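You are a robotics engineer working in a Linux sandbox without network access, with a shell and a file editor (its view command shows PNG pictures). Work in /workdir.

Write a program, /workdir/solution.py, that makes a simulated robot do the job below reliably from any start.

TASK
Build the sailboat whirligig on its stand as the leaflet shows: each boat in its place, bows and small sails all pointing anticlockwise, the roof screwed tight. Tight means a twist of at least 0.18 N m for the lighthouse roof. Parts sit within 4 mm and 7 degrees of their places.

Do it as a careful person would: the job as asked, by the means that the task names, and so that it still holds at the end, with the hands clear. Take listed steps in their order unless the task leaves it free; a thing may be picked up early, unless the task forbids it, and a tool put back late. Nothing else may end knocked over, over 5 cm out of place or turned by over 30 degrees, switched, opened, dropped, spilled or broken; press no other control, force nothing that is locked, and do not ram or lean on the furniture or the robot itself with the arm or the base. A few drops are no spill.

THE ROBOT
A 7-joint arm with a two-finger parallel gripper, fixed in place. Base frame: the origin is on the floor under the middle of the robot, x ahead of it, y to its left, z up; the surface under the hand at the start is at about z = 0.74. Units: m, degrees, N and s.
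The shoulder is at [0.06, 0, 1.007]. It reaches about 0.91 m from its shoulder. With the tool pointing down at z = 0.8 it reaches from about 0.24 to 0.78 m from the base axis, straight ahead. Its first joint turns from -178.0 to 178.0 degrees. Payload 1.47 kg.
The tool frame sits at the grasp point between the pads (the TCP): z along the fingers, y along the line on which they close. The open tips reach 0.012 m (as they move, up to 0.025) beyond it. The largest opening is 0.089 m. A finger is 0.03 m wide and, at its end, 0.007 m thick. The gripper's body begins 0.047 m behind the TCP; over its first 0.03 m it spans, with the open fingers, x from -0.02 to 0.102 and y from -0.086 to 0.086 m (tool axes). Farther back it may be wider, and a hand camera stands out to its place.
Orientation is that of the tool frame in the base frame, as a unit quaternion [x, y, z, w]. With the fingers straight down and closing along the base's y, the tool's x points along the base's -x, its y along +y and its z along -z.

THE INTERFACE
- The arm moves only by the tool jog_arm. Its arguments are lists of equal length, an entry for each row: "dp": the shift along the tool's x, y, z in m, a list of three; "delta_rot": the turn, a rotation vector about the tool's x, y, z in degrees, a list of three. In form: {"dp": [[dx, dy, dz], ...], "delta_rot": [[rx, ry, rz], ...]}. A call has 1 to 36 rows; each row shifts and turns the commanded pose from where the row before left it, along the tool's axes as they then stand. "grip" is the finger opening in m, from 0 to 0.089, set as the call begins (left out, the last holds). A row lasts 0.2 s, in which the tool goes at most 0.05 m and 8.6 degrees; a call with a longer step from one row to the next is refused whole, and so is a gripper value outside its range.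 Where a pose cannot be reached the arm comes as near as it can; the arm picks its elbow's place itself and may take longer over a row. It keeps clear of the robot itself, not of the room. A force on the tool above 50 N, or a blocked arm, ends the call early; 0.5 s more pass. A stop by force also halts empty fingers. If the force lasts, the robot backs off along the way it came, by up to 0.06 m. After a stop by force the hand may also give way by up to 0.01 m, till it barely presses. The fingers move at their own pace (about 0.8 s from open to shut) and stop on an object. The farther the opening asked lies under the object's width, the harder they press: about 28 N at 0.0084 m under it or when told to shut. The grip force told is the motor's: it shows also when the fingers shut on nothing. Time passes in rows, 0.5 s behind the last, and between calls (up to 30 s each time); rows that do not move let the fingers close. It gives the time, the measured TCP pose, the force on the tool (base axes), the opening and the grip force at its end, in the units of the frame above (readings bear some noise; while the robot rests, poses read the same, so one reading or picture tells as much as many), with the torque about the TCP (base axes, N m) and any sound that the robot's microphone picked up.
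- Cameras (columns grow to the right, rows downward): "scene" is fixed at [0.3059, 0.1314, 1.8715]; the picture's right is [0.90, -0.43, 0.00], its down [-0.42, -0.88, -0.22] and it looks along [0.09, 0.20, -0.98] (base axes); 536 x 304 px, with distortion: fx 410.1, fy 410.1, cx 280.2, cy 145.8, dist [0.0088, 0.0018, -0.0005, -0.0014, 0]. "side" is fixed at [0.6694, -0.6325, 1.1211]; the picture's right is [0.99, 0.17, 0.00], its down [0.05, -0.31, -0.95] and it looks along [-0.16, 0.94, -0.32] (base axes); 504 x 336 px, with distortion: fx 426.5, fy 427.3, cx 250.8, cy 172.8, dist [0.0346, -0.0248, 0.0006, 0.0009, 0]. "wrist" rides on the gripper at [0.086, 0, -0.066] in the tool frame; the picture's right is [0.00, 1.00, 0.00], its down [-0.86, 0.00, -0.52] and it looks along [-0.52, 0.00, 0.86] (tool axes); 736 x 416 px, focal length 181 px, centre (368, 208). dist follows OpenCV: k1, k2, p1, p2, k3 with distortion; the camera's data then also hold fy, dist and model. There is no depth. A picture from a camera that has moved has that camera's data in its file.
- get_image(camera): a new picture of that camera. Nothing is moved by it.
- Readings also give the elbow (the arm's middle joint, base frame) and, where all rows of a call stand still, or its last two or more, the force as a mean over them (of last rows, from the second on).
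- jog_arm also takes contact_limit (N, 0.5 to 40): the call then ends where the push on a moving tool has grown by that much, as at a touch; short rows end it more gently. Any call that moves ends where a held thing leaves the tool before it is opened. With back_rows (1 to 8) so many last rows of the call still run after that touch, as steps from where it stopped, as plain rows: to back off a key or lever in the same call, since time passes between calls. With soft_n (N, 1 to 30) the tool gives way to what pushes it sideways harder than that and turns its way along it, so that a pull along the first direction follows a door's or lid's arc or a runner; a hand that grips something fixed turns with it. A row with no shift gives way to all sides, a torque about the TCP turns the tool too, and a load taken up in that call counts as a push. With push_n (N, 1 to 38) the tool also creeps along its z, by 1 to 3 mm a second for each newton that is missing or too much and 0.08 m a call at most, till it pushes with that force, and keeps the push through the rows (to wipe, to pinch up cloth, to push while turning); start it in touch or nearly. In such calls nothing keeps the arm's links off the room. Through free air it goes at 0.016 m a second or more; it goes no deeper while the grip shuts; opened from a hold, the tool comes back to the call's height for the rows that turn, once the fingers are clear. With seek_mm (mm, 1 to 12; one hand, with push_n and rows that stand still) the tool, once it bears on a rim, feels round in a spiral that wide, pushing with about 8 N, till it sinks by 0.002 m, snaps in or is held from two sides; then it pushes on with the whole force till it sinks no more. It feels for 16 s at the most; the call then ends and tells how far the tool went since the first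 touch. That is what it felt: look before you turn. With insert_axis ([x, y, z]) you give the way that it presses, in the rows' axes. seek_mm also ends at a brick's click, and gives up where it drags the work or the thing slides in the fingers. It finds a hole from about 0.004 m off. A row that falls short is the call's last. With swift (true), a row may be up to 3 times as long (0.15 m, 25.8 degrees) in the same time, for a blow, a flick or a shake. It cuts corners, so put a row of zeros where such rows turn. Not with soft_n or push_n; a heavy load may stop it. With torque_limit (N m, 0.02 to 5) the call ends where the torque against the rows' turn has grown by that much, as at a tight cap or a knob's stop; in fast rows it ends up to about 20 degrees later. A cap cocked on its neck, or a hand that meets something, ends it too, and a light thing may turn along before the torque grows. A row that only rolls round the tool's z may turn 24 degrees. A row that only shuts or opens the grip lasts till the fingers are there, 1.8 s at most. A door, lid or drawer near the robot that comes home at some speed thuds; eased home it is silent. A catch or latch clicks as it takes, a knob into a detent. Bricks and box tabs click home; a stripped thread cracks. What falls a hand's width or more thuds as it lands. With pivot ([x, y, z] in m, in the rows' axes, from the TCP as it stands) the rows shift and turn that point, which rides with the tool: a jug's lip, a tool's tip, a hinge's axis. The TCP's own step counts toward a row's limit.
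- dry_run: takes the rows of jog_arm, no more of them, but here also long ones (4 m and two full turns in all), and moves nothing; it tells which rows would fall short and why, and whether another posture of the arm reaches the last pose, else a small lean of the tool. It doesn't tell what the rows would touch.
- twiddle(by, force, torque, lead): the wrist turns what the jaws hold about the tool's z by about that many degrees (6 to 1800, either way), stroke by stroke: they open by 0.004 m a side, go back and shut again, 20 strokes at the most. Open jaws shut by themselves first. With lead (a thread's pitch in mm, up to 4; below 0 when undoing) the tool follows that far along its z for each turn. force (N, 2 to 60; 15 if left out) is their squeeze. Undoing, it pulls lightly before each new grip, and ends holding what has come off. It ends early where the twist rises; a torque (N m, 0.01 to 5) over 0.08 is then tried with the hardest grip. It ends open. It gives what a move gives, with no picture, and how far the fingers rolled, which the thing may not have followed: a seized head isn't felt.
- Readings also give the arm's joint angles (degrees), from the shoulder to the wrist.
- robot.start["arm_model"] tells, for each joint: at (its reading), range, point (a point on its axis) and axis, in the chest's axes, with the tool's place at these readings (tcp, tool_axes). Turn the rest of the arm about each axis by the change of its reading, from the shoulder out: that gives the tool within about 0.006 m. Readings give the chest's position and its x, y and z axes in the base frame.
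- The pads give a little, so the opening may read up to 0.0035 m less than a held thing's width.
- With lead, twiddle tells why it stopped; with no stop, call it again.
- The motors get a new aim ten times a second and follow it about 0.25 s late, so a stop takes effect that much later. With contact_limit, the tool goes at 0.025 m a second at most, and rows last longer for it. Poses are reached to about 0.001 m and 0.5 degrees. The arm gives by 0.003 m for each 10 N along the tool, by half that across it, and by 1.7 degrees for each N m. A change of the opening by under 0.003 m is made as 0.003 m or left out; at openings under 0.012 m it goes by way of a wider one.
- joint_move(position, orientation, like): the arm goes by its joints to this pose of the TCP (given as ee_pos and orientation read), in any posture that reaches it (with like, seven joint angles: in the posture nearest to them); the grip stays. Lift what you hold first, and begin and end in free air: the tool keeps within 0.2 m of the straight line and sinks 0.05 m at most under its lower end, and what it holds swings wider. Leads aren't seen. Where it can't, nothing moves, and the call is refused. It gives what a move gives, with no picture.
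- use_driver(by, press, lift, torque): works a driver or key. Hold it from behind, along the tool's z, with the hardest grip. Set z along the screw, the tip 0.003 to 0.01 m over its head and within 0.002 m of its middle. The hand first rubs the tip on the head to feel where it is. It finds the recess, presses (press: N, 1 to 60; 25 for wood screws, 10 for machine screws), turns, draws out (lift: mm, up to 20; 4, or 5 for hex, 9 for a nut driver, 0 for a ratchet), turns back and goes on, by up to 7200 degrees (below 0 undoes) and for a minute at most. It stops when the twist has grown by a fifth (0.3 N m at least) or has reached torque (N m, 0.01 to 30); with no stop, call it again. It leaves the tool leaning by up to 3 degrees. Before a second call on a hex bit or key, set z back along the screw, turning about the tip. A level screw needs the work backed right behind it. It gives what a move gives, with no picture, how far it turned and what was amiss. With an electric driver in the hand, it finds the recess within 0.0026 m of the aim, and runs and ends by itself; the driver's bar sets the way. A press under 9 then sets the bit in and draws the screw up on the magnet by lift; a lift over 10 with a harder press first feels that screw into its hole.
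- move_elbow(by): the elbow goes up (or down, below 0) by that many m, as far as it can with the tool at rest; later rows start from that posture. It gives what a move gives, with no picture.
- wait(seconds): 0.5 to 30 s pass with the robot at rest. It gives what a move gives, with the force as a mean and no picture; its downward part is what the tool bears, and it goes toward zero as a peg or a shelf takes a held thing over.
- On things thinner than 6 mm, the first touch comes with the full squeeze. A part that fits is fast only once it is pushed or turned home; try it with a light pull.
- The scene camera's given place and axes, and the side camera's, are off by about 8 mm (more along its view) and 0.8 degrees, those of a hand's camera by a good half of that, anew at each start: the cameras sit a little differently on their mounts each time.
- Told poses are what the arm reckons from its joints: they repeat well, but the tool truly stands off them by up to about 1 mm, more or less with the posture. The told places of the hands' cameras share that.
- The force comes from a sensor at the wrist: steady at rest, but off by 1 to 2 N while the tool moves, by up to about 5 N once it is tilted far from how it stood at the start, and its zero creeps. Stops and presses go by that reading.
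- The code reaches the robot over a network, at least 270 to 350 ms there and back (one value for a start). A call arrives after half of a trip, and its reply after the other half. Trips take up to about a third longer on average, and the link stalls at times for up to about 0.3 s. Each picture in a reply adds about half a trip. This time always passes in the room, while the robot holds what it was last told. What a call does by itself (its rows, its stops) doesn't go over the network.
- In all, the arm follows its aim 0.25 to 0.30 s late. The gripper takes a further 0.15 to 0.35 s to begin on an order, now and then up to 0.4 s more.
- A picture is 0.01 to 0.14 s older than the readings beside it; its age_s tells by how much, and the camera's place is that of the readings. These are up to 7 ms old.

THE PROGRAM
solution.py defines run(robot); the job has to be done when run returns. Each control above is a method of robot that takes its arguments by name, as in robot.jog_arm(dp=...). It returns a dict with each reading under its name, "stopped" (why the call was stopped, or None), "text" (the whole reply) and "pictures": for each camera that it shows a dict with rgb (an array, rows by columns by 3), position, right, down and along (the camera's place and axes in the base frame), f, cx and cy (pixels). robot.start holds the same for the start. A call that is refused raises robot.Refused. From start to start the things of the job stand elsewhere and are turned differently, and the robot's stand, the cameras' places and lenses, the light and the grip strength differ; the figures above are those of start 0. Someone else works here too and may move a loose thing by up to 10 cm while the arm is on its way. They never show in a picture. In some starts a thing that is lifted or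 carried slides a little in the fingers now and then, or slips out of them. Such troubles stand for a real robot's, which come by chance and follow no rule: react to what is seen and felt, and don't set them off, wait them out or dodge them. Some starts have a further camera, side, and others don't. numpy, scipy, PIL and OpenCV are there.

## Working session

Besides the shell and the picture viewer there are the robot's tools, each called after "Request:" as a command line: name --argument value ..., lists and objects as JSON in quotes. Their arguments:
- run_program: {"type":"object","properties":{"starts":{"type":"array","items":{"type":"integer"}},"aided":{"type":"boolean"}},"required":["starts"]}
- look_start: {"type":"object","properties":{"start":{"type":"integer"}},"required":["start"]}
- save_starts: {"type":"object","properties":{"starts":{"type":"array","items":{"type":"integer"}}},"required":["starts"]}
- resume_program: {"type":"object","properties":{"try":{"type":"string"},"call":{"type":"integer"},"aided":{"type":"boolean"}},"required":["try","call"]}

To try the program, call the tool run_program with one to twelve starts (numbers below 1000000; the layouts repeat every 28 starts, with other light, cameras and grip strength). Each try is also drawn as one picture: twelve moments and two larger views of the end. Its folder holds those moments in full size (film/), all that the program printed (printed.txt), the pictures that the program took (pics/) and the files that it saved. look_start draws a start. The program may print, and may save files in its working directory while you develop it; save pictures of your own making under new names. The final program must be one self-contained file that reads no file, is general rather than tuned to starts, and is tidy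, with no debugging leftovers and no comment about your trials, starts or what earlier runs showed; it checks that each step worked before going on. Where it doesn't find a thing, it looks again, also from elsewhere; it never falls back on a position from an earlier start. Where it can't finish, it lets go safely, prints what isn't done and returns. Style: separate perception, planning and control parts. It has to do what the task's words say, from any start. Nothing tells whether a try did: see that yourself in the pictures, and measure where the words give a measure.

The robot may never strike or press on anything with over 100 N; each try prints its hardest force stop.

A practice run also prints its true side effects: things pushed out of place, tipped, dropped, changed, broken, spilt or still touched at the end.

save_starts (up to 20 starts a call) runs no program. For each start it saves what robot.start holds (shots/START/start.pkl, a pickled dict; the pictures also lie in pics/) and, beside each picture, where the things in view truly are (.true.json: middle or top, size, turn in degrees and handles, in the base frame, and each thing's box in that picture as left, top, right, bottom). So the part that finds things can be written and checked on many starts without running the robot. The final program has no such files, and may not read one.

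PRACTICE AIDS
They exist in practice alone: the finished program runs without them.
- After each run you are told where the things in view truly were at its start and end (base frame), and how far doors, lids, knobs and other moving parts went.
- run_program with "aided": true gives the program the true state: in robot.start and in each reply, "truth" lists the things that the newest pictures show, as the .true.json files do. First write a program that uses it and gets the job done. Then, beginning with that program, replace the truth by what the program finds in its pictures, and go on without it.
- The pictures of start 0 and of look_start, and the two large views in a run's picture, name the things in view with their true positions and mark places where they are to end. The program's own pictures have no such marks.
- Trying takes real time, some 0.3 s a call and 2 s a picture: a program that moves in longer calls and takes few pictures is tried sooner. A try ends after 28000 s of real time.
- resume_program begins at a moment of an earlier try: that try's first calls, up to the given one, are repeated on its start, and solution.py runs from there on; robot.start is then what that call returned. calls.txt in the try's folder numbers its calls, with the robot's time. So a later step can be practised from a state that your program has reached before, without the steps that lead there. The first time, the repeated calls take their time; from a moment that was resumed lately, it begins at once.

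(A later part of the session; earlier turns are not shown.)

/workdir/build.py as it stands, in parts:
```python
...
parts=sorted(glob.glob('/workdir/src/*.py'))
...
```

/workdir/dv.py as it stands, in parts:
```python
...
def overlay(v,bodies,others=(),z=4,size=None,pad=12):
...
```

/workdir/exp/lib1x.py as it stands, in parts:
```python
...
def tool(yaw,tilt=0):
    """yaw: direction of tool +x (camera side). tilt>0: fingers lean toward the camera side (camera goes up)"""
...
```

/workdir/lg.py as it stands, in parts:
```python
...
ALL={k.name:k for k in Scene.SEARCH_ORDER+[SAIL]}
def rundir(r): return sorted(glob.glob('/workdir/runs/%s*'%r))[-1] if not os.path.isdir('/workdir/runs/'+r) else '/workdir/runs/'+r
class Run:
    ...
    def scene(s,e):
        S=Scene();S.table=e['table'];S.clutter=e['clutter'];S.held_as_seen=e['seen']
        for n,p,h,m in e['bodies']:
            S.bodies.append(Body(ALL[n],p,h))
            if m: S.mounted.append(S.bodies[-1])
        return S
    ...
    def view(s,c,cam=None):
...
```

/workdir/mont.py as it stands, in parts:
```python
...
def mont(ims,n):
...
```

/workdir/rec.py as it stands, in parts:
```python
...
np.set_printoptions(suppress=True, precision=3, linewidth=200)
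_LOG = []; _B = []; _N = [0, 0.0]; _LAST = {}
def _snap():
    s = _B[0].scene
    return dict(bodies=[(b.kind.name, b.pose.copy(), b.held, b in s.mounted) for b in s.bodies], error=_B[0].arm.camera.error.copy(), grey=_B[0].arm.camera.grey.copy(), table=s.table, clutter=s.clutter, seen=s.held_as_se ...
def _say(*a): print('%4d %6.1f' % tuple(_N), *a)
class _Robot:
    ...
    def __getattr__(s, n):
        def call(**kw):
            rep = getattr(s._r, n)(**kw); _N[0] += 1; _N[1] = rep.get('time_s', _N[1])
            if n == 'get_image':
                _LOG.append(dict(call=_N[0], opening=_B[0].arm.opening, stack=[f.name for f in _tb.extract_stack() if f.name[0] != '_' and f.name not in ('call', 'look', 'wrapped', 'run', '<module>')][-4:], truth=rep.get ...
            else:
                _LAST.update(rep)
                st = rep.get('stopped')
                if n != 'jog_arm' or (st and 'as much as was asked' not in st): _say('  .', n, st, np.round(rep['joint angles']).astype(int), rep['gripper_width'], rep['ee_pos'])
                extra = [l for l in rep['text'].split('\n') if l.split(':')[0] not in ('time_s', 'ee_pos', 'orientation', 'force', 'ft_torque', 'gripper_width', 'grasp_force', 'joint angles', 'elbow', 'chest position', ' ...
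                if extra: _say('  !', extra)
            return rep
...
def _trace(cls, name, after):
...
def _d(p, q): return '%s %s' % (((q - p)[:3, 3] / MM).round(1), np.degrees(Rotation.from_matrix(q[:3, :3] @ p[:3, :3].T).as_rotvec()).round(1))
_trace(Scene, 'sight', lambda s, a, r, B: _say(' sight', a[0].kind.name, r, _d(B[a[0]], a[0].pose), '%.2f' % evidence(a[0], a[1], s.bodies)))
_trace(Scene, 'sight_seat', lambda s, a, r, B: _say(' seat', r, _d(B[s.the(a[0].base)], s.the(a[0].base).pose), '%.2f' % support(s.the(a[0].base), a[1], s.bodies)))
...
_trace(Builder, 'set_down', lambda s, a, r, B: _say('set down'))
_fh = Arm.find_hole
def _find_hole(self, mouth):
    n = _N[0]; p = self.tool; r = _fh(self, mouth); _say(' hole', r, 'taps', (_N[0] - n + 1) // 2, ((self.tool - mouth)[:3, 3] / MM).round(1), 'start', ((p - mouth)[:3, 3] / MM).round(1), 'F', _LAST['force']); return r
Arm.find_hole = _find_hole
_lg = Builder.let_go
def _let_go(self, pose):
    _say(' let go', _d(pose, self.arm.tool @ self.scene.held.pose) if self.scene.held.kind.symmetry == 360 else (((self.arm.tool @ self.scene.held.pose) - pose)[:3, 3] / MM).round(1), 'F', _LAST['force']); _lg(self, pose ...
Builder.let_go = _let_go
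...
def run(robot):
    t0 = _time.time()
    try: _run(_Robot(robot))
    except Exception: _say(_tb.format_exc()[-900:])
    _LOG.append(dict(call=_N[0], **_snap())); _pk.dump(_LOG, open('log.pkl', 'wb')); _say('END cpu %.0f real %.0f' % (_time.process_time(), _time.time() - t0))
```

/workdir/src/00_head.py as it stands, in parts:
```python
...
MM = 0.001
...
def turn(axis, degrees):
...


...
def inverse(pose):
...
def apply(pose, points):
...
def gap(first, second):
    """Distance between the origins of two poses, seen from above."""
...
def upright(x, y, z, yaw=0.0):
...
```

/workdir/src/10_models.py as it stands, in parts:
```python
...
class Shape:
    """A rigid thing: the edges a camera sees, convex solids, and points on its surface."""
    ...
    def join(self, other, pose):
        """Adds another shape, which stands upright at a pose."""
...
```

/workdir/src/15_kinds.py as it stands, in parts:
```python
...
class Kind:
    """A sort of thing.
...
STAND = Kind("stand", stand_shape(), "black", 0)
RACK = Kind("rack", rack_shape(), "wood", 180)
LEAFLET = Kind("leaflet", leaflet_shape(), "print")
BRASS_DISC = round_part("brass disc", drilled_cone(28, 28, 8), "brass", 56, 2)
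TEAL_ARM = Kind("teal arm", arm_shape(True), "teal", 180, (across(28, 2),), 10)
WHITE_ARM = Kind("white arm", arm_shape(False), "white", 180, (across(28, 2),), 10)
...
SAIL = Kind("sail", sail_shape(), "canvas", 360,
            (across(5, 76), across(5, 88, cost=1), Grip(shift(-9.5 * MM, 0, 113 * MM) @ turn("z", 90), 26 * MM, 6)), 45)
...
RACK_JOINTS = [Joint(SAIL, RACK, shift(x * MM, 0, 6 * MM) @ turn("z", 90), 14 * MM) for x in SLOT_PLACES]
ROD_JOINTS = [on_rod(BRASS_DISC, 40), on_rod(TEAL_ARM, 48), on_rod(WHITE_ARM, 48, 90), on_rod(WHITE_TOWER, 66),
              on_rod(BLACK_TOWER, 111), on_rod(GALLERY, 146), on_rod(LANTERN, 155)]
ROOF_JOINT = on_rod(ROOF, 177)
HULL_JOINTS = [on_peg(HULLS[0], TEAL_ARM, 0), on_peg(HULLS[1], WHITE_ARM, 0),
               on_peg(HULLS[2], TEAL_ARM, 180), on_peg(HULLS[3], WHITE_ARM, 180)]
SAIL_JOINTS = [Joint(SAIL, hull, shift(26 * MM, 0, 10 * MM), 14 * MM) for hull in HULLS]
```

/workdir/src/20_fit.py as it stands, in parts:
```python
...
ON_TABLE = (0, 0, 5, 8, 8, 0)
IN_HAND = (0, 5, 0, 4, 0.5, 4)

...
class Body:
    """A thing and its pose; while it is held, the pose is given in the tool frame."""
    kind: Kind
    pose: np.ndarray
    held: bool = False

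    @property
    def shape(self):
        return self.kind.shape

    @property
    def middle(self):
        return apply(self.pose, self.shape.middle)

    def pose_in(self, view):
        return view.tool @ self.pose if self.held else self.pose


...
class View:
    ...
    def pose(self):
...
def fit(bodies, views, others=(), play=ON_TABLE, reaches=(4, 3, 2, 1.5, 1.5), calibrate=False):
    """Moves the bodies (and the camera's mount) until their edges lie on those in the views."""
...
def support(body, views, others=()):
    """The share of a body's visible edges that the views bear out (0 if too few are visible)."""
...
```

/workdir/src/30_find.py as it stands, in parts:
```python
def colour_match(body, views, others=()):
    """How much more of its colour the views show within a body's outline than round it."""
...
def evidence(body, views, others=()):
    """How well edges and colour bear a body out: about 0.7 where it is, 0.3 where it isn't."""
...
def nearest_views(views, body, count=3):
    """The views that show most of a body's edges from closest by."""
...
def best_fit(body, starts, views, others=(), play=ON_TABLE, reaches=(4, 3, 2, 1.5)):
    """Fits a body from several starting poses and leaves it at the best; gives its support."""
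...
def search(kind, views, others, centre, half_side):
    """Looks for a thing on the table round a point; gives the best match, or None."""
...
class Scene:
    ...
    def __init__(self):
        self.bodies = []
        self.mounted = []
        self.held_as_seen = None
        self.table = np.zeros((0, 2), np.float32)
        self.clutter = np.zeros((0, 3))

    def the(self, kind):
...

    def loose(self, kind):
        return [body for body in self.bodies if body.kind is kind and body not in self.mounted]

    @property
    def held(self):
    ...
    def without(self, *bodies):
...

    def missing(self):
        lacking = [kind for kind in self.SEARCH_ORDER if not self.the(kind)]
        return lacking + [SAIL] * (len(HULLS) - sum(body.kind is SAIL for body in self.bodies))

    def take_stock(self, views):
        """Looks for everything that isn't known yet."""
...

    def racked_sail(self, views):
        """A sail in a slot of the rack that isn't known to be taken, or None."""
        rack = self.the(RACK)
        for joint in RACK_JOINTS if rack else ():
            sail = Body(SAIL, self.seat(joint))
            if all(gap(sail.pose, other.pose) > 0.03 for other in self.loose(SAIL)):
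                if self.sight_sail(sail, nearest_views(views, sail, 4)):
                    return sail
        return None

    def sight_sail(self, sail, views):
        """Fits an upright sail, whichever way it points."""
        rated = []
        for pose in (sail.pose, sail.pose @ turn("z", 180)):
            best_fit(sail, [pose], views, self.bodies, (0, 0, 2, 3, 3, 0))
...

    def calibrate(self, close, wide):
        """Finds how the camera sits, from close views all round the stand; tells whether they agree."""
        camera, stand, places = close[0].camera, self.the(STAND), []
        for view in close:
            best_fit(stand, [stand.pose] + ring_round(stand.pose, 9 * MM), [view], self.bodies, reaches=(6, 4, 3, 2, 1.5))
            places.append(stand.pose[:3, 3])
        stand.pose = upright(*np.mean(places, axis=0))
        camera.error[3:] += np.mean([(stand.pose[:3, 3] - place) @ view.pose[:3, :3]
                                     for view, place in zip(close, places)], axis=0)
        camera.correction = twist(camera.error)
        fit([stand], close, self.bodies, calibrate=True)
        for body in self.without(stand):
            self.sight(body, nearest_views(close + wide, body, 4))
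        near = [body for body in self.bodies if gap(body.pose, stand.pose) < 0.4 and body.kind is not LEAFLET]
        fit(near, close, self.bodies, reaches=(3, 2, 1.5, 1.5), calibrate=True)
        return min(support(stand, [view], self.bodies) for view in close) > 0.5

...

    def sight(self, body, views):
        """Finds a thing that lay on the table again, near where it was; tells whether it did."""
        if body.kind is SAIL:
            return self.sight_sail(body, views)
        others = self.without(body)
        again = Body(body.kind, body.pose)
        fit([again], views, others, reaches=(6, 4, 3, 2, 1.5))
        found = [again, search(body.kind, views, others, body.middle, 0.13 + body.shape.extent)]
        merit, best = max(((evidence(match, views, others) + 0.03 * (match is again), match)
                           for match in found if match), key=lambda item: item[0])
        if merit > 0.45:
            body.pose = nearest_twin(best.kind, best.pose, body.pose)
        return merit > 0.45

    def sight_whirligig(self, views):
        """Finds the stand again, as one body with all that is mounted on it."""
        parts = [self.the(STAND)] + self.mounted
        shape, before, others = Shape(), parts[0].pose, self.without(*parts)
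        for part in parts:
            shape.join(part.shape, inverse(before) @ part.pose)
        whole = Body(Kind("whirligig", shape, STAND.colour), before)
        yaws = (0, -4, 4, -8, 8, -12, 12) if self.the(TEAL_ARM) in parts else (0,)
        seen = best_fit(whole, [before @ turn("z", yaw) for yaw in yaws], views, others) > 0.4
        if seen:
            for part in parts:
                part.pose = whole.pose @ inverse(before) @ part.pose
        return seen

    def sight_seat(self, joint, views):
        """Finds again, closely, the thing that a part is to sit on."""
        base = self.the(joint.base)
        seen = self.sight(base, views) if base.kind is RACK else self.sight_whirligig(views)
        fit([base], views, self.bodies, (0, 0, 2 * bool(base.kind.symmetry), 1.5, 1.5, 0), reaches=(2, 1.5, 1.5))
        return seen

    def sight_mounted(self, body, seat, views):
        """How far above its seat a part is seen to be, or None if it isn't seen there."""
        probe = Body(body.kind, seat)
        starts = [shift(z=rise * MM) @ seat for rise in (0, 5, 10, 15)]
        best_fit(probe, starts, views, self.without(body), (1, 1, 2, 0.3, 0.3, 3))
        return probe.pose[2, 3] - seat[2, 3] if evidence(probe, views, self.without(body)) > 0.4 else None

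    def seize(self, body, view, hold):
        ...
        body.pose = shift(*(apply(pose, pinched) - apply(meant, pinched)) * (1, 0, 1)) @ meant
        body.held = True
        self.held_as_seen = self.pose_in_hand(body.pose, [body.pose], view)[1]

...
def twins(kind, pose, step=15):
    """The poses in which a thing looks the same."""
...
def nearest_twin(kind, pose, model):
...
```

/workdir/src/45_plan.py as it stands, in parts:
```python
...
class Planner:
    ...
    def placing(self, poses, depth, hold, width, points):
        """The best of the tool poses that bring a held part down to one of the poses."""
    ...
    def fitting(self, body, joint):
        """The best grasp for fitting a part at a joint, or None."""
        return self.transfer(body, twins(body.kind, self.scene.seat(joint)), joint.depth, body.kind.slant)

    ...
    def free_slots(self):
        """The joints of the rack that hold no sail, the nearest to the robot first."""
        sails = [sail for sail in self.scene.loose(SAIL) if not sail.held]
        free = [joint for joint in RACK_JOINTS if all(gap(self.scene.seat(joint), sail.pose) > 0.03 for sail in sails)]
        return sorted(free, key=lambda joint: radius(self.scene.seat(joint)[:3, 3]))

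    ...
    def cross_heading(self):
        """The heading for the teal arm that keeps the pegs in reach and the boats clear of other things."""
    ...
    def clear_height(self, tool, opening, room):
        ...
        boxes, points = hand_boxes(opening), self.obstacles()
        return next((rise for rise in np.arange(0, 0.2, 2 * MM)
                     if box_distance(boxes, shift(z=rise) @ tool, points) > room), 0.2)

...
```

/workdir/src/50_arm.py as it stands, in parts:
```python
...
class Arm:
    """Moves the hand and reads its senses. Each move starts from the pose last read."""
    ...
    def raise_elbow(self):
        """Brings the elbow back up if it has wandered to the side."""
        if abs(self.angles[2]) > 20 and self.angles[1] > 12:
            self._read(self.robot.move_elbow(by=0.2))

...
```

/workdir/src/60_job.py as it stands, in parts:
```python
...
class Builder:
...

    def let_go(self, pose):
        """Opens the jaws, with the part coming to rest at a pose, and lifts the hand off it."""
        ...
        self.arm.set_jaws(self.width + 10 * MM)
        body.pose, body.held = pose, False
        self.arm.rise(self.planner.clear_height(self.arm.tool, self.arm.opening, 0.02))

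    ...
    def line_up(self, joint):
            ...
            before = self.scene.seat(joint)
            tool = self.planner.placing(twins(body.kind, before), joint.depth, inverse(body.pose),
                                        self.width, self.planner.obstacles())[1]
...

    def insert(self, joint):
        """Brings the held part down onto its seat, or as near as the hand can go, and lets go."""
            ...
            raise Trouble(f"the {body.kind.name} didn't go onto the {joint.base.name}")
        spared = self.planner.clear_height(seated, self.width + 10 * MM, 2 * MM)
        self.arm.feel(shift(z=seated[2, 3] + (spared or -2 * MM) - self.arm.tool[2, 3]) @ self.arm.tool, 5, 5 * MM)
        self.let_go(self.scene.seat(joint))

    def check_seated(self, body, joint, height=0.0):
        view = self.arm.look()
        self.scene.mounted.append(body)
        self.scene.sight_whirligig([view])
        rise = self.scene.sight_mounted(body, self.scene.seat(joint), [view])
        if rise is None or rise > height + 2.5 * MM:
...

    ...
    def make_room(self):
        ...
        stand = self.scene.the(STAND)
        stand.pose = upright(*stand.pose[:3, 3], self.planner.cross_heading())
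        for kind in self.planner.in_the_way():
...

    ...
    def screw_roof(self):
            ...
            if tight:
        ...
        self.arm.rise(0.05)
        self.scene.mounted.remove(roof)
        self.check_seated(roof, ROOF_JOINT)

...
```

View /workdir/v/a.png

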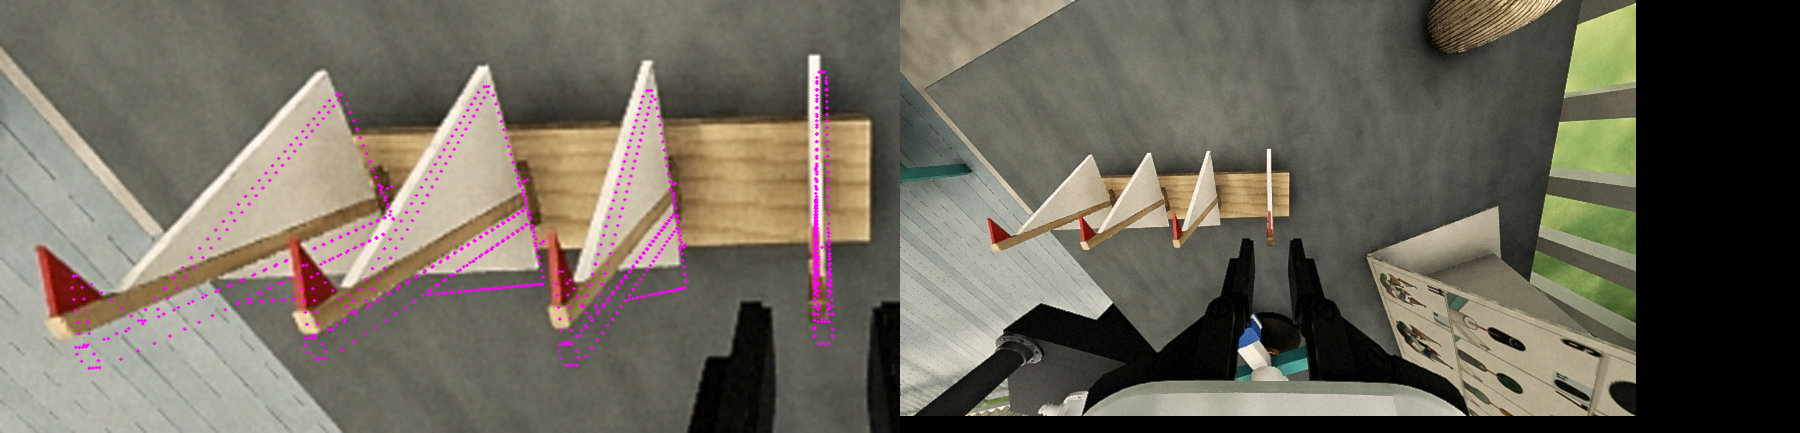

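```bash
cd /workdir && python3 - <<'EOF'
p='src/20_fit.py';s=open(p).read()
s=s.replace('''    """A thing and its pose; while it is held, the pose is given in the tool frame."""
    kind: Kind
    pose: np.ndarray
    held: bool = False
''','''    """A thing, its pose (in the tool frame while it is held) and the joint at which it sits, if any."""
    kind: Kind
    pose: np.ndarray
    held: bool = False
    joint: Joint = None
''')
s=s.replace('''IN_HAND =''','''ON_SEAT = (0, 0, 2, 1.5, 1.5, 0)
IN_HAND =''')
open(p,'w').write(s)

p='src/30_find.py';s=open(p).read()
s=s.replace('''        self.mounted = []
''','')
s=s.replace('''    def loose(self, kind):
        return [body for body in self.bodies if body.kind is kind and body not in self.mounted]
''','''    def at(self, joint):
        return next((body for body in self.bodies if body.joint is joint), None)

    def riders(self, base):
        """All that a thing bears."""
        borne = [body for body in self.bodies if body.joint and body.joint.base is base.kind]
        return borne + [rider for body in borne for rider in self.riders(body)]

    def spare_sails(self):
        return [body for body in self.bodies if body.kind is SAIL and body.joint not in SAIL_JOINTS]
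''')
i=s.index('    def racked_sail(');j=s.index('    def calibrate(')
s=s[:i]+'''    def racked_sail(self, views):
        """A sail in a slot of the rack that isn't known to be taken, or None."""
        for joint in RACK_JOINTS if self.the(RACK) else ():
            if not self.at(joint):
                sails = [Body(SAIL, pose, joint=joint) for pose in self.seats(joint)]
                close = nearest_views(views, sails[0], 4)
                for sail in sails:
                    fit([sail], close, self.bodies, ON_SEAT)
                sail = max(sails, key=lambda sail: evidence(sail, close, self.bodies))
                if evidence(sail, close, self.bodies) > 0.42:
                    return sail
        return None

'''+s[j:]
s=s.replace('''    def missing(self):''','''    def seats(self, joint):
        """All poses in which a part sits rightly at a joint; the rack takes a sail either way round."""
        seat = self.seat(joint)
        return [seat, seat @ turn("z", 180)] if joint.base is RACK else twins(joint.kind, seat)

    def missing(self):''')
s=s.replace('''        for body in self.without(stand):
            self.sight(body, nearest_views(close + wide, body, 4))
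''','''        self.bodies = self.without(*self.spare_sails())
        for body in self.without(stand):
            self.sight(body, nearest_views(close + wide, body, 4))
        self.take_stock(close + wide)
''')
i=s.index('    def sight(self');j=s.index('    def sight_mounted(')
s=s[:i]+'''    def sight(self, body, views):
        """Finds a thing again near where it was, with all that it bears; tells whether it did."""
        if body.joint:
            seen = self.sight(self.the(body.joint.base), views)
            fit([body], views, self.bodies, ON_SEAT, reaches=(2, 1.5, 1.5))
            return seen and support(body, views, self.bodies) > 0.35
        if self.riders(body) or body.kind is STAND:
            return self.sight_together([body] + self.riders(body), views)
        others = self.without(body)
        again = Body(body.kind, body.pose)
        fit([again], views, others, reaches=(6, 4, 3, 2, 1.5))
        found = [again, search(body.kind, views, others, body.middle, 0.13 + body.shape.extent)]
        merit, best = max(((evidence(match, views, others) + 0.03 * (match is again), match)
                           for match in found if match), key=lambda item: item[0])
        if merit > 0.45:
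            body.pose = nearest_twin(best.kind, best.pose, body.pose)
        return merit > 0.45

    def sight_together(self, parts, views):
        """Finds things again that move as one with the first of them."""
        shape, before, others = Shape(), parts[0].pose, self.without(*parts)
        for part in parts:
            shape.join(part.shape, inverse(before) @ part.pose)
        whole = Body(Kind("group", shape, parts[0].kind.colour), before)
        turns = any(part.kind.symmetry for part in parts)
        starts = [before @ turn("z", yaw) for yaw in ((0, -4, 4, -8, 8, -12, 12) if turns else (0,))]
        seen = best_fit(whole, starts, views, others, (0, 0, 5 * turns, 8, 8, 0)) > 0.45
        if seen:
            for part in parts:
                part.pose = whole.pose @ inverse(before) @ part.pose
        return seen

    def sight_seat(self, joint, views):
        """Finds again, closely, the thing that a part is to sit on."""
        base = self.the(joint.base)
        seen = self.sight(base, views)
        if base.kind is STAND:
            fit([base], views, self.bodies, (0, 0, 0, 1.5, 1.5, 0), reaches=(2, 1.5, 1.5))
        return seen

'''+s[j:]
open(p,'w').write(s)

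p='src/45_plan.py';s=open(p).read()
s=s.replace('''        sails = [sail for sail in self.scene.loose(SAIL) if not sail.held]
        free = [joint for joint in RACK_JOINTS if all(gap(self.scene.seat(joint), sail.pose) > 0.03 for sail in sails)]
''','''        free = [joint for joint in RACK_JOINTS if not self.scene.at(joint)]
''')
s=s.replace("self.scene.loose(SAIL)","self.scene.spare_sails()")
s=s.replace("twins(body.kind, self.scene.seat(joint)), joint.depth","self.scene.seats(joint), joint.depth")
s=s.replace("np.arange(0, 0.2, 2 * MM)","np.arange(0, 0.2, MM)")
open(p,'w').write(s)

p='src/15_kinds.py';s=open(p).read()
s=s.replace('"brass", 56, 2)','"brass", 56, 3)')
open(p,'w').write(s)

p='src/50_arm.py';s=open(p).read()
s=s.replace("abs(self.angles[2]) > 20","abs(self.angles[2]) > 30")
open(p,'w').write(s)

p='src/30_find.py';s=open(p).read()
s=s.replace("        body.held = True\n","        body.held, body.joint = True, None\n")
open(p,'w').write(s)

p='src/60_job.py';s=open(p).read()
s=s.replace('''    def let_go(self, pose):''','''    def let_go(self, pose, joint=None):''')
s=s.replace("body.pose, body.held = pose, False","body.pose, body.held, body.joint = pose, False, joint")
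s=s.replace("self.planner.placing(twins(body.kind, before), joint.depth","self.planner.placing(self.scene.seats(joint), joint.depth")
s=s.replace("self.width + 10 * MM, 2 * MM)","self.width + 10 * MM, MM)")
s=s.replace("self.let_go(self.scene.seat(joint))","self.let_go(seated @ body.pose if joint.base is RACK else self.scene.seat(joint), joint)")
s=s.replace('''        self.scene.mounted.append(body)
        self.scene.sight_whirligig([view])
''','''        self.scene.sight(self.scene.the(STAND), [view])
''')
s=s.replace('''        self.scene.mounted.remove(roof)
''','')
s=s.replace('''        stand.pose = upright(*stand.pose[:3, 3], self.planner.cross_heading())''','''        stand.pose = upright(*stand.pose[:3, 3], self.planner.cross_heading())''')
open(p,'w').write(s)

p='rec.py';s=open(p).read()
s=s.replace("b.held, b in s.mounted)","b.held, _JOINTS.index(b.joint))")
s=s.replace("_LOG = [];","_JOINTS = [None] + RACK_JOINTS + ROD_JOINTS + [ROOF_JOINT] + HULL_JOINTS + SAIL_JOINTS; _OUT = open('trace.txt', 'w'); _TRUE = {}\n_LOG = [];")
s=s.replace("def _say(*a): print('%4d %6.1f' % tuple(_N), *a)","""def _say(*a): print('%4d %6.1f' % tuple(_N), *a, file=_OUT, flush=True)
_print = print
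def _tell(*a): _say(*a); _print('%4d' % _N[0], *a)
def _truth(T):
    for t in T or ():
        c = np.array(t['centre']); n = t['name']
        if 'sail' in n: continue
        if n in _TRUE and np.linalg.norm(c - _TRUE[n][0]) > 0.004 and not any(n.split()[0] == k.split()[0] and n.split()[-1] == k.split()[-1] for k in _TRUE[n][2] | _HANDLED): _tell('MOVED', n, _TRUE[n][0], c, _TRUE[n][1], t['yaw'], t['tilt'])
        _TRUE[n] = c, t['yaw'], set()
    h = _B[0].scene.held
    if h:
        p = apply(_B[0].arm.tool @ h.pose, h.shape.middle); near = min(T or [], key=lambda t: np.linalg.norm(t['centre'] - p), default=None)
        if near and np.linalg.norm(near['centre'] - p) < 0.05: _say('   true held', near['name'], ((near['centre'] - p) @ _B[0].arm.tool[:3, :3] / MM).round(1), near['tilt'])
_HANDLED = set()""")
s=s.replace("            if n == 'get_image':\n","            if n == 'get_image':\n                if _B[0].scene.held: _HANDLED.add(_B[0].scene.held.kind.name)\n                _truth(rep.get('truth'))\n")
s=s.replace("if n != 'jog_arm' or (st and 'as much as was asked' not in st): _say(","if st and 'as much as was asked' not in st and n != 'twiddle': _tell('STOP', n, st)\n                if n != 'jog_arm' or (st and 'as much as was asked' not in st): _say(")
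s=s.replace("if extra: _say('  !', extra)","if extra and n != 'move_elbow': _say('  !', extra)")
s=s.replace("def _let_go(self, pose):","def _let_go(self, pose, joint=None):").replace("_lg(self, pose)","_lg(self, pose, joint)")
s=s.replace("except Exception: _say(_tb.format_exc()[-900:])","except Exception: _say(_tb.format_exc()); _print(_tb.format_exc()[-120:])")
s=s.replace("_trace(Scene, 'sight', lambda s, a, r, B: _say(' sight', a[0].kind.name, r, _d(B[a[0]], a[0].pose), '%.2f' % evidence(a[0], a[1], s.bodies)))","_trace(Scene, 'sight', lambda s, a, r, B: len(a[1]) == 1 and _say(' sight', a[0].kind.name, r, _d(B[a[0]], a[0].pose), '%.2f %.2f' % (support(a[0], a[1], s.bodies), colour_match(a[0], a[1], s.bodies))))")
s=s.replace("_fh = Arm.find_hole","""_fe = Arm.feel; _TAPS = []
def _feel(self, *a, **k):
    r = _fe(self, *a, **k); _TAPS.append(self.tool[2, 3]); return r
Arm.feel = _feel
_fh = Arm.find_hole""")
s=s.replace("n = _N[0]; p = self.tool; r = _fh(self, mouth); _say(' hole', r, 'taps', (_N[0] - n + 1) // 2,","_TAPS.clear(); p = self.tool; r = _fh(self, mouth); _say(' hole', r, 'taps', len(_TAPS), ((np.array(_TAPS) - mouth[2, 3]) / MM).round(1),")
open(p,'w').write(s)
p='lg.py';s=open(p).read()
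s=s.replace("""            S.bodies.append(Body(ALL[n],p,h))
            if m: S.mounted.append(S.bodies[-1])""","""            S.bodies.append(Body(ALL[n],p,h,JOINTS[m]))""")
s=s.replace("def rundir","JOINTS=[None]+RACK_JOINTS+ROD_JOINTS+[ROOF_JOINT]+HULL_JOINTS+SAIL_JOINTS\ndef rundir")
open(p,'w').write(s)
EOF
grep -n "mounted\|loose" src/*.py; grep -v "out of reach" runs/018*/printed.txt | cut -c1-175 | sed -n 96,112p; python3 build.py rec.py; cd /tmp && python3 -c "
import sys;sys.path.insert(0,'/workdir');import solution"
```

```text
src/30_find.py:290:    def sight_mounted(self, body, seat, views):
src/60_job.py:184:        rise = self.scene.sight_mounted(body, self.scene.seat(joint), [view])
 223  631.0   . twiddle None [ 31  12  27 107  -6  62   5] 0.0589 [0.3541, 0.4317, 0.9446]
 225  647.8   . twiddle the twist at the wrist rose to the torque asked for [ 29  12  29 108  -7  62 -24] 0.0589 [0.3542, 0.4317, 0.9444]
 228  651.3  mounted roof 0.1 yaw 51.3
 231  662.4  sight red hull True [ 0.1 -0.6  0. ] [0.  0.  0.3] 0.90
 236  670.4  seize red hull off [ 0.4 -0.4  0.4] [0.2 0.  0.5] bias [-0.5 -0.1  0.6] [-0.  -0.2 -0. ] w 0.036 tilt 0 [  7  11   6 140  -2  29  62]
 239  681.5   . move_elbow None [ 34  52  34  62 -27  73 -77] 0.036 [0.475, 0.5343, 0.8729]
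 240  681.5  seat True [ 0.6 -0.2 -0. ] [0.  0.  0.4] 0.88
 240  681.5  held True [0.1 0.1 0. ] [0. 0. 0.] free [-0.3  0.1  0.3] [-0.  -0.1 -0. ] 0.88 [ 34  52  34  62 -27  73 -77]
 242  686.9  hole True taps 1 [ 0.3  0.2 -5.6] start [-0.3 -0.2  6.2] F [-0.1, -0.2, 0.5]
 243  688.7  let go [-0.5 -0.   0.1] [-0.3  0.1 -0.2] F [0.1, 0.0, 1.1]
 246  691.9  mounted red hull -0.3 yaw 51.7
 249  701.7   . move_elbow None [ -33   19   32  120  -14   45 -143] 0.0539 [0.561, -0.0233, 0.8322]
 250  701.7  sight blue hull True [ 1.5 -0.2  0. ] [0.  0.  2.3] 0.84
 255  709.8  seize blue hull off [-0.5  0.7 -0.3] [-0.1 -0.1 -0.1] bias [-0.6 -0.   0.6] [-0.   0.3  0. ] w 0.036 tilt 0 [ -30   27   28  120  -20   38 -142]
 258  722.5   . move_elbow None [ 38  21  39 111 -16  53  32] 0.036 [0.2144, 0.5045, 0.8742]
 259  722.5  seat True [-1.1 -0.3 -0. ] [ 0.  0. -1.] 0.90
 259  722.5  held True [0.4 0.2 0. ] [0. 0. 0.] free [-1.1  0.2  0.6] [ 0.  -0.3 -0. ] 0.85 [ 38  21  39 111 -16  53  32]
```

Request:
run_program --starts '[0,9,11,14]' --aided true

```text
start 0: the program ran to its end; ended at 264 s after 99 calls; force stops 0; side effects: none; picture: runs/019_start0/film.png
truly, at the start (base frame, m): whirligig stand middle [0.353, 0.349, 0.834], turned 103.0 degrees; brass bearing disc middle [0.769, 0.212, 0.744], turned 129.0 degrees; teal cross arm middle [0.339, 0.521, 0.756], turned -134.0 degrees; white cross arm middle [0.261, 0.567, 0.756], turned 45.0 degrees; red boat hull middle [0.709, -0.058, 0.752], turned 119.0 degrees; wooden sail middle [0.108, 0.525, 0.81], turned -31.0 degrees; blue boat hull middle [0.629, 0.05, 0.752], turned -75.0 degrees; wooden sail middle [0.144, 0.585, 0.81], turned -31.0 degrees; orange boat hull middle [0.474, 0.256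, 0.752], turned -135.0 degrees; wooden sail middle [0.18, 0.645, 0.81], turned -31.0 degrees; green boat hull middle [0.456, 0.134, 0.752], turned 34.0 degrees; wooden sail middle [0.217, 0.705, 0.81], turned -31.0 degrees; white tower piece middle [0.566, 0.195, 0.762], turned -94.0 degrees; black tower piece middle [0.857, 0.093, 0.757], turned 14.0 degrees; gallery disc middle [0.537, 0.107, 0.744], turned -138.0 degrees; lantern bead middle [0.673, 0.164, 0.751], turned 123.0 degrees
truly, at the end (base frame, m): whirligig stand middle [0.353, 0.349, 0.834], turned 103.0 degrees; brass bearing disc middle [0.354, 0.349, 0.784], turned 164.0 degrees; teal cross arm middle [0.353, 0.348, 0.804], turned -145.0 degrees; white cross arm middle [0.353, 0.348, 0.804], turned 125.0 degrees; red boat hull middle [0.709, -0.058, 0.752], turned 119.0 degrees; wooden sail middle [0.108, 0.525, 0.81], turned -31.0 degrees; blue boat hull middle [0.629, 0.05, 0.752], turned -75.0 degrees; wooden sail middle [0.144, 0.585, 0.81], turned -31.0 degrees; orange boat hull middle [0.629, 0.268, 0.752], turned -170.0 degrees; wooden sail middle [0.18, 0.645, 0.81], turned -31.0 degrees; green boat hull middle [0.456, 0.134, 0.752], turned 34.0 degrees; wooden sail middle [0.217, 0.705, 0.81], turned -31.0 degrees; white tower piece middle [0.566, 0.195, 0.762], turned -94.0 degrees; black tower piece middle [0.857, 0.093, 0.757], turned 14.0 degrees; gallery disc middle [0.537, 0.107, 0.744], turned -138.0 degrees; lantern bead middle [0.673, 0.164, 0.751], turned 123.0 degrees
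  51 MOVED orange boat hull [0.474 0.257 0.752] [0.629 0.268 0.752] -135.0 -170.0 0
 raise Trouble(f"the {body.kind.name} isn't seen on its seat")
<run_path>.Trouble: the white arm isn't seen on its seat

start 9: the program ran to its end; ended at 946 s after 355 calls; force stops 0; side effects: wg sail0 is still touched; picture: runs/019_start9/film.png
truly, at the start (base frame, m): whirligig stand middle [0.315, 0.274, 0.834], turned -72.0 degrees; brass bearing disc middle [0.781, 0.378, 0.744], turned -143.0 degrees; teal cross arm middle [0.166, 0.585, 0.756], turned 45.0 degrees; white cross arm middle [0.289, 0.555, 0.756], turned 51.0 degrees; red boat hull middle [0.492, 0.392, 0.752], turned 44.0 degrees; wooden sail middle [0.045, 0.603, 0.81], turned -26.0 degrees; blue boat hull middle [0.469, 0.105, 0.752], turned -57.0 degrees; wooden sail middle [0.076, 0.666, 0.81], turned -26.0 degrees; orange boat hull middle [0.346, 0.485, 0.752], turned 36.0 degrees; wooden sail middle [0.107, 0.729, 0.81], turned -26.0 degrees; green boat hull middle [0.538, 0.217, 0.752], turned -47.0 degrees; wooden sail middle [0.138, 0.791, 0.81], turned -26.0 degrees; white tower piece middle [0.657, 0.137, 0.762], turned -10.0 degrees; black tower piece middle [0.606, 0.269, 0.757], turned -133.0 degrees; gallery disc middle [0.603, 0.396, 0.744], turned 54.0 degrees; lantern bead middle [0.502, 0.499, 0.751], turned 70.0 degrees
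truly, at the end (base frame, m): whirligig stand middle [0.315, 0.274, 0.834], turned -72.0 degrees; brass bearing disc middle [0.315, 0.274, 0.784], turned -110.0 degrees; teal cross arm middle [0.315, 0.274, 0.804], turned 77.0 degrees; white cross arm middle [0.315, 0.275, 0.804], turned -13.0 degrees; red boat hull middle [0.332, 0.396, 0.813], turned 167.0 degrees; wooden sail middle [0.224, 0.253, 0.912], turned -104.0 degrees; blue boat hull middle [0.193, 0.292, 0.813], turned -103.0 degrees; wooden sail middle [0.301, 0.153, 0.875], turned -13.0 degrees; orange boat hull middle [0.298, 0.153, 0.813], turned -13.0 degrees; wooden sail middle [0.33, 0.396, 0.875], turned 167.0 degrees; green boat hull middle [0.436, 0.258, 0.813], turned 78.0 degrees; wooden sail middle [0.436, 0.26, 0.875], turned 78.0 degrees; white tower piece middle [0.315, 0.274, 0.828], turned 22.0 degrees; black tower piece middle [0.315, 0.273, 0.868], turned -117.0 degrees; gallery disc middle [0.315, 0.274, 0.89], turned 71.0 degrees; lantern bead middle [0.315, 0.274, 0.906], turned 72.0 degrees
  52 MOVED brass bearing disc [0.781 0.378 0.744] [0.7   0.056 0.744] -143.0 -153.0 0
_up
    raise Trouble(f"the {joint.base.name} isn't where it was")
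<run_path>.Trouble: the blue hull isn't where it was

start 11: the program ran to its end; ended at 948 s after 361 calls; force stops 0; side effects: wg sail0 is still touched; picture: runs/019_start11/film.png
truly, at the start (base frame, m): whirligig stand middle [0.513, 0.459, 0.834], turned -144.0 degrees; brass bearing disc middle [0.778, 0.258, 0.744], turned -141.0 degrees; teal cross arm middle [0.349, 0.539, 0.756], turned 53.0 degrees; white cross arm middle [0.213, 0.357, 0.756], turned -30.0 degrees; red boat hull middle [0.423, 0.338, 0.752], turned -85.0 degrees; wooden sail middle [0.056, 0.506, 0.81], turned -48.0 degrees; blue boat hull middle [0.684, -0.143, 0.752], turned -157.0 degrees; wooden sail middle [0.108, 0.552, 0.81], turned -48.0 degrees; orange boat hull middle [0.628, 0.137, 0.752], turned -79.0 degrees; wooden sail middle [0.161, 0.599, 0.81], turned -48.0 degrees; green boat hull middle [0.621, -0.011, 0.752], turned 121.0 degrees; wooden sail middle [0.213, 0.646, 0.81], turned -48.0 degrees; white tower piece middle [0.539, 0.306, 0.762], turned 133.0 degrees; black tower piece middle [0.783, -0.081, 0.757], turned 6.0 degrees; gallery disc middle [0.742, 0.093, 0.744], turned -170.0 degrees; lantern bead middle [0.652, 0.341, 0.751], turned -176.0 degrees
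truly, at the end (base frame, m): whirligig stand middle [0.513, 0.459, 0.834], turned -144.0 degrees; brass bearing disc middle [0.513, 0.458, 0.784], turned -119.0 degrees; teal cross arm middle [0.513, 0.458, 0.804], turned 85.0 degrees; white cross arm middle [0.513, 0.458, 0.804], turned 175.0 degrees; red boat hull middle [0.513, 0.581, 0.813], turned 175.0 degrees; wooden sail middle [0.424, 0.422, 0.913], turned -96.0 degrees; blue boat hull middle [0.391, 0.457, 0.813], turned -95.0 degrees; wooden sail middle [0.51, 0.581, 0.875], turned 175.0 degrees; orange boat hull middle [0.514, 0.336, 0.813], turned -5.0 degrees; wooden sail middle [0.517, 0.337, 0.875], turned -5.0 degrees; green boat hull middle [0.637, 0.46, 0.813], turned 85.0 degrees; wooden sail middle [0.637, 0.463, 0.875], turned 85.0 degrees; white tower piece middle [0.514, 0.458, 0.828], turned 138.0 degrees; black tower piece middle [0.513, 0.458, 0.868], turned 47.0 degrees; gallery disc middle [0.513, 0.458, 0.89], turned -145.0 degrees; lantern bead middle [0.513, 0.458, 0.906], turned -166.0 degrees
  52 MOVED red boat hull [0.422 0.338 0.752] [0.379 0.223 0.752] -85.0 -145.0 0
  66 MOVED white tower piece [0.539 0.305 0.763] [0.437 0.137 0.762] 133.0 123.0 0
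_up
    raise Trouble(f"the {joint.base.name} isn't where it was")
<run_path>.Trouble: the blue hull isn't where it was

start 14: the program ran to its end; ended at 335 s after 136 calls; force stops 0; side effects: none; picture: runs/019_start14/film.png
truly, at the start (base frame, m): whirligig stand middle [0.516, 0.104, 0.834], turned 6.0 degrees; brass bearing disc middle [0.441, -0.036, 0.744], turned 106.0 degrees; teal cross arm middle [0.506, 0.226, 0.756], turned -7.0 degrees; white cross arm middle [0.424, 0.301, 0.756], turned -2.0 degrees; red boat hull middle [0.348, 0.057, 0.752], turned -169.0 degrees; wooden sail middle [0.395, 0.424, 0.81], turned -85.0 degrees; blue boat hull middle [0.511, -0.443, 0.752], turned 174.0 degrees; wooden sail middle [0.465, 0.43, 0.81], turned -85.0 degrees; orange boat hull middle [0.415, -0.188, 0.752], turned 171.0 degrees; wooden sail middle [0.535, 0.437, 0.81], turned -85.0 degrees; green boat hull middle [0.348, -0.381, 0.752], turned 173.0 degrees; wooden sail middle [0.604, 0.443, 0.81], turned -85.0 degrees; white tower piece middle [0.595, -0.04, 0.762], turned -108.0 degrees; black tower piece middle [0.622, -0.194, 0.757], turned -9.0 degrees; gallery disc middle [0.296, -0.235, 0.744], turned -52.0 degrees; lantern bead middle [0.712, -0.339, 0.751], turned -87.0 degrees
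truly, at the end (base frame, m): whirligig stand middle [0.516, 0.104, 0.834], turned 6.0 degrees; brass bearing disc middle [0.516, 0.105, 0.784], turned 117.0 degrees; teal cross arm middle [0.516, 0.104, 0.804], turned 37.0 degrees; white cross arm middle [0.516, 0.104, 0.804], turned -53.0 degrees; red boat hull middle [0.391, -0.274, 0.752], turned 125.0 degrees; wooden sail middle [0.395, 0.424, 0.81], turned -85.0 degrees; blue boat hull middle [0.511, -0.443, 0.752], turned 174.0 degrees; wooden sail middle [0.465, 0.43, 0.81], turned -85.0 degrees; orange boat hull middle [0.415, -0.188, 0.752], turned 171.0 degrees; wooden sail middle [0.535, 0.437, 0.81], turned -85.0 degrees; green boat hull middle [0.348, -0.381, 0.752], turned 173.0 degrees; wooden sail middle [0.604, 0.443, 0.81], turned -85.0 degrees; white tower piece middle [0.516, 0.104, 0.828], turned -97.0 degrees; black tower piece middle [0.6, -0.273, 0.757], turned -17.0 degrees; gallery disc middle [0.296, -0.235, 0.744], turned -52.0 degrees; lantern bead middle [0.712, -0.339, 0.751], turned -87.0 degrees
  50 MOVED white tower piece [ 0.595 -0.039  0.763] [ 0.563 -0.135  0.762] -108.0 -123.0 0
  64 MOVED red boat hull [0.349 0.057 0.752] [ 0.391 -0.274  0.752] -169.0 125.0 0
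 135 MOVED black tower piece [ 0.622 -0.194  0.757] [ 0.6   -0.273  0.757] -9.0 -17.0 0
uble(f"the jaws didn't shut on the {body.kind.name}")
<run_path>.Trouble: the jaws didn't shut on the black tower piece
```

```bash
cd /workdir && tail -32 runs/019_start14/trace.txt | grep -v "^ \{2,\}[A-Za-z~^]" | cut -c1-170 | tail -12; echo; grep -v "^ \{2,\}[A-Za-z~^]" runs/019_start0/trace.txt | tail -9 | cut -c1-170; echo; grep -v "^ \{2,\}[A-Za-z~^]" runs/019_start9/trace.txt | grep -v "elbow\|sight stand" | tail -46 | cut -c1-170; grep -h "heard\|END" runs/019*/trace.txt
```

```text
 123  305.6  seat True [ 0.  -0.1 -0. ] [ 0.  0. -0.] 0.85
 123  305.6  held True [0.1 0.1 0. ] [0. 0. 0.] free [ 0.3 -0.   0. ] [ 0.   0.3 -0. ] 0.83 [  4  -8   5 119   1  69   1]
 125  310.9  hole True taps 1 [-4.6] [ 0.5 -0.1 -4.6] start [0.3 0.  5.9] F [0.1, -0.7, 0.4]
 126  315.6  let go [ 0.  -0.1 29.2] F [0.0, -0.9, 0.2]
 129  318.6  sight stand True [ 0.4 -0.  -0. ] [0.  0.  0.1] 0.84 0.45
 129  318.6  mounted white tower piece 0.1 yaw 37.3
 132  326.1  sight black tower piece True [-0.1 -1.   0. ] [0. 0. 0.] 0.86 0.75
 135  331.9 MOVED black tower piece [ 0.622 -0.194  0.757] [ 0.6   -0.273  0.757] -9.0 -17.0 0
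 136  334.4 Traceback (most recent call last):
<run_path>.Trouble: the jaws didn't shut on the black tower piece

 136  334.4 END cpu 61 real 236

  93  253.9  held True [-0.1  0.3  0. ] [0. 0. 0.] free [-0.4  0.   0.6] [-0.   0.4 -0. ] 0.90 [ 16   2  29 113  -1  66 -79]
  95  259.1  hole True taps 1 [-5.4] [ 0.4  0.2 -5.4] start [-0.   0.5  5.8] F [-0.1, 0.1, -1.4]
  96  260.6  let go [  0.4   0.2 129.8] F [-1.1, -0.6, -0.9]
  99  263.7  sight stand True [-0.6 -0.5  0. ] [0.  0.  0.3] 0.69 0.73
  99  263.7  mounted white arm 6.1 yaw 35.2
  99  263.7 Traceback (most recent call last):
<run_path>.Trouble: the white arm isn't seen on its seat

  99  263.7 END cpu 60 real 205

 283  773.3  let go [0.4 0.1 5. ] [0.  0.  0.4] F [-1.4, -1.8, 0.7]
 286  776.6  mounted green hull 0.1 yaw 76.9
 289  792.5  sight rack True [ 0.8  1.5 -0. ] [ 0.  0. -0.] 0.72 0.95
 289  792.5  sight sail True [ 0.9  2.  -0. ] [0. 0. 2.] 0.89 0.76
 294  801.3  seize sail off [-0.   0.5 -0.8] [ 0.   0.2 -0.2] bias [ 0.3  0.1 -0.4] [ 0. -0.  0.] w 0.026 tilt 28 [ 74  58  25  55 -41  48  41]
 298  812.0    true held wooden sail [-0.3 -0.   0.7] 1
 298  812.0  sight white arm True [ 1.   0.3 -0. ] [ 0.   0.  -0.2] 0.70 0.71
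 298  812.0  sight green hull True [ 1.3 -0.2 -0. ] [0.  0.  0.8] 0.97 0.95
 298  812.0  seat True [ 1.3 -0.2 -0. ] [0.  0.  0.8] 0.97
 298  812.0  held True [ 0.  -0.1  0. ] [0. 0. 0.] free [-0.7 -0.1  0.7] [ 0.  -0.1  0. ] 0.82 [  12   25   19   84   11   93 -138]
 300  818.0  hole True taps 1 [-4.9] [ 0.1 -0.3 -4.9] start [ 0.1 -0.5  6.3] F [-0.4, -0.6, -0.5]
 301  819.9  let go [-0.1  0.9 -0. ] [0.2 0.2 0.2] F [-0.6, -0.5, 0.3]
 304  823.2  mounted sail -1.1 yaw 76.9
 307  834.9  sight rack True [-0.1  0.  -0. ] [ 0.   0.  -0.3] 0.88 0.92
 307  834.9  sight sail True [ 0.1  0.  -0. ] [0.  0.  0.2] 0.85 0.39
 312  843.5  seize sail off [-1.1 -0.5 -0.5] [-0.6 -0.3  0.8] bias [0.4 0.  1.3] [0.  0.6 0. ] w 0.0048 tilt 20 [ 68  60  26  52  -3  65 -73]
 316  855.5    true held wooden sail [ 1.6 -0.7  0.7] 0
 316  855.5  sight teal arm True [ 0.8  0.  -0. ] [ 0.   0.  -0.3] 0.97 0.94
 316  855.5  sight red hull True [ 1.2  0.5 -0. ] [0.  0.  0.4] 0.93 0.97
 316  855.5  seat True [ 1.2  0.5 -0. ] [0.  0.  0.4] 0.93
 316  855.5  held True [ 0.3 -0.1  0. ] [0. 0. 0.] free [ 0.1 -0.1 -0.1] [-0. -0. -0.] 0.87 [ 77   4  -7 118 -24  57  96]
 320  865.0  hole True taps 2 [-1.7 -4.9] [ 0.  -0.9 -4.9] start [-0.4  0.7  6.6] F [-0.6, 0.2, -0.4]
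 321  866.8  let go [-0.5 -0.7  0.2] [-0.2  0.2  0. ] F [-0.8, -0.2, 0.6]
 324  870.5  mounted sail -1.0 yaw 77.0
 327  879.4  sight rack True [0.5 0.2 0. ] [ 0.  0. -0.] 0.89 0.87
 327  879.4  sight sail True [-0.2  0.6  0. ] [0.  0.  0.7] 0.91 0.13
 332  887.8  seize sail off [ 0.7 -0.1 -0.2] [ 0.1  0.1 -0.5] bias [ 0.4 -0.4  1.7] [ 0.   2.2 -0. ] w 0.0048 tilt 0 [ 86  45   2  72  -1  64 115]
 335  899.1    true held wooden sail [ 0.5 -0.1  0.1] 0
 335  899.1  sight teal arm True [-1.4  0.6 -0. ] [0.  0.  0.3] 0.97 0.98
 335  899.1  sight orange hull True [-0.9  0.4 -0. ] [0.  0.  0.1] 0.94 0.94
 335  899.1  seat True [-0.9  0.4 -0. ] [0.  0.  0.1] 0.94
 335  899.1  held True [ 0.1 -0.4  0. ] [0. 0. 0.] free [-0.2 -0.1  0. ] [-0.  -0.3  0. ] 0.81 [ 56 -42 -23 152 -16  68  57]
 339  908.6  hole True taps 2 [-1.1 -4.9] [ 0.5 -0.7 -4.9] start [0.  0.1 6.5] F [-0.5, -0.2, -0.1]
 340  910.4  let go [1.  0.3 0.6] [0.1 0.1 0.1] F [-0.6, -0.4, 0.3]
 343  914.1  mounted sail -1.6 yaw 76.3
 347  929.4  sight rack True [-0.1  0.1  0. ] [0.  0.  0.1] 0.93 0.90
 347  929.4  sight sail True [-0.5  0.2 -0. ] [ 0.   0.  -0.4] 0.87 0.35
 352  937.7  seize sail off [-1.  -0.7  0.8] [-0.1 -0.1  0.2] bias [ 1.  -0.3  0.4] [ 0.  1. -0.] w 0.0048 tilt 0 [ 95  32  -5  94   4  55 -66]
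 355  945.2    true held wooden sail [1.2 0.3 0. ] 0
 355  945.2  sight white arm False [0.1 0.2 0. ] [0.  0.  0.3] 0.48 0.80
 355  945.2  sight blue hull False [ 0.4 -0.5  0. ] [0.  0.  1.4] 0.25 0.47
 355  945.2  seat False [ 0.4 -0.5  0. ] [0.  0.  1.4] 0.25
 355  945.2 Traceback (most recent call last):
<run_path>.Trouble: the blue hull isn't where it was

 355  945.2 END cpu 112 real 624
  99  263.7 END cpu 60 real 205
  95  253.5   ! ['heard: thud']
 361  947.5 END cpu 106 real 631
  76  215.9   ! ['heard: thud']
 136  334.4 END cpu 61 real 236
 115  310.4   ! ['heard: thud']
 355  945.2 END cpu 112 real 624
```

```bash
cd /workdir && grep -h -B1 "heard" runs/019*/trace.txt; grep -h "let go" runs/019*/trace.txt | awk '{print}' | cut -c1-80 | grep -v "\] \[" | tr '\n' ';' | sed 's/  */ /g; s/let go//g; s/F \[[^]]*\]//g'; cat > q.py <<'EOF'
from lg import *
ims=[]
R=Run('019_start0');v=R.view(99);S=R.before(99);print([t for t in R.E[99]['truth'] if 'arm' in t['name']]);ims.append(overlay(v,[S.the(WHITE_ARM)],S.bodies,size=700,pad=25))
R=Run('019_start9');v=R.view(355);S=R.before(355);ims.append(overlay(v,[b for b in S.bodies if b.joint or b.held],S.bodies,size=700,pad=25))
R=Run('019_start11');v=R.view(361);S=R.before(361);ims.append(overlay(v,[b for b in S.bodies if b.joint or b.held],S.bodies,size=700,pad=25))
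R=Run('019_start14');v=R.view(135);S=R.before(135);ims.append(np.ascontiguousarray(v.rgb[...,::-1]))
cv2.imwrite('v/a.png',mont(ims,2))
EOF
python3 q.py
```

```text
  94  251.9  let go [ -1.1   0.4 130.9] F [-0.1, 0.2, 0.2]
  95  253.5   ! ['heard: thud']
--
  75  214.2  let go [  0.1   0.5 138.8] F [-0.6, -0.3, 0.3]
  76  215.9   ! ['heard: thud']
--
 114  308.6  let go [ -0.2  -0.2 113.4] F [0.2, -0.5, -0.1]
 115  310.4   ! ['heard: thud']
 62 193.5  [ 0.3 0.9 78.6] ; 79 226.8  [ 1.2 0.3 75.5] ; 96 260.6  [ 0.4 0.2 129.8] ; 61 186.6  [0.5 0.3 0.1] ; 77 221.4  [-0.1 0.8 79.7] ; 94 251.9  [ -1.1 0.4 130.9] ; 111 288.4  [ 0.5 0. 73.6] ; 128 324.3  [ 0.4 0.7 31.1] ; 146 366.9  [-0.1 0.3 0.5] ; 163 404.6  [0.6 0.8 0.5] ; 180 436.2  [-0.1 0.8 0.1] ; 197 468.6  [-0.2 0.5 5.3] ; 45 154.2  [0.3 0.2 0.1] ; 75 214.2  [ 0.1 0.5 138.8] ; 92 246.3  [-0.1 -0. 74.6] ; 109 280.2  [-0.3 -0.4 76.2] ; 126 315.6  [ 0. -0.1 29.2] ; 47 169.5  [0.9 0. 0.3] ; 63 203.3  [ 0.3 0.5 80.2] ; 80 239.4  [ 0.3 -0.2 75.4] ; 97 274.4  [ 1. 0.1 75.5] ; 114 308.6  [ -0.2 -0.2 113.4] ; 131 341.1  [-0.4 0.1 67.9] ; 148 375.6  [0.5 0.6 0.4] ; 165 409.8  [-0.1 -0.1 0.3] ; 182 442.1  [ 0.1 -0.6 5.2] ;[{'name': 'teal cross arm', 'centre': [0.353, 0.348, 0.804], 'size': [0.28, 0.028, 0.033], 'yaw': -145.0, 'tilt': 0, 'foot_top_z': [0.788, 0.821]}, {'name': 'white cross arm', 'centre': [0.353, 0.348, 0.804], 'size': [0.28, 0.028, 0.033], 'yaw': 125.0, 'tilt': 0, 'foot_top_z': [0.788, 0.821]}]
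```

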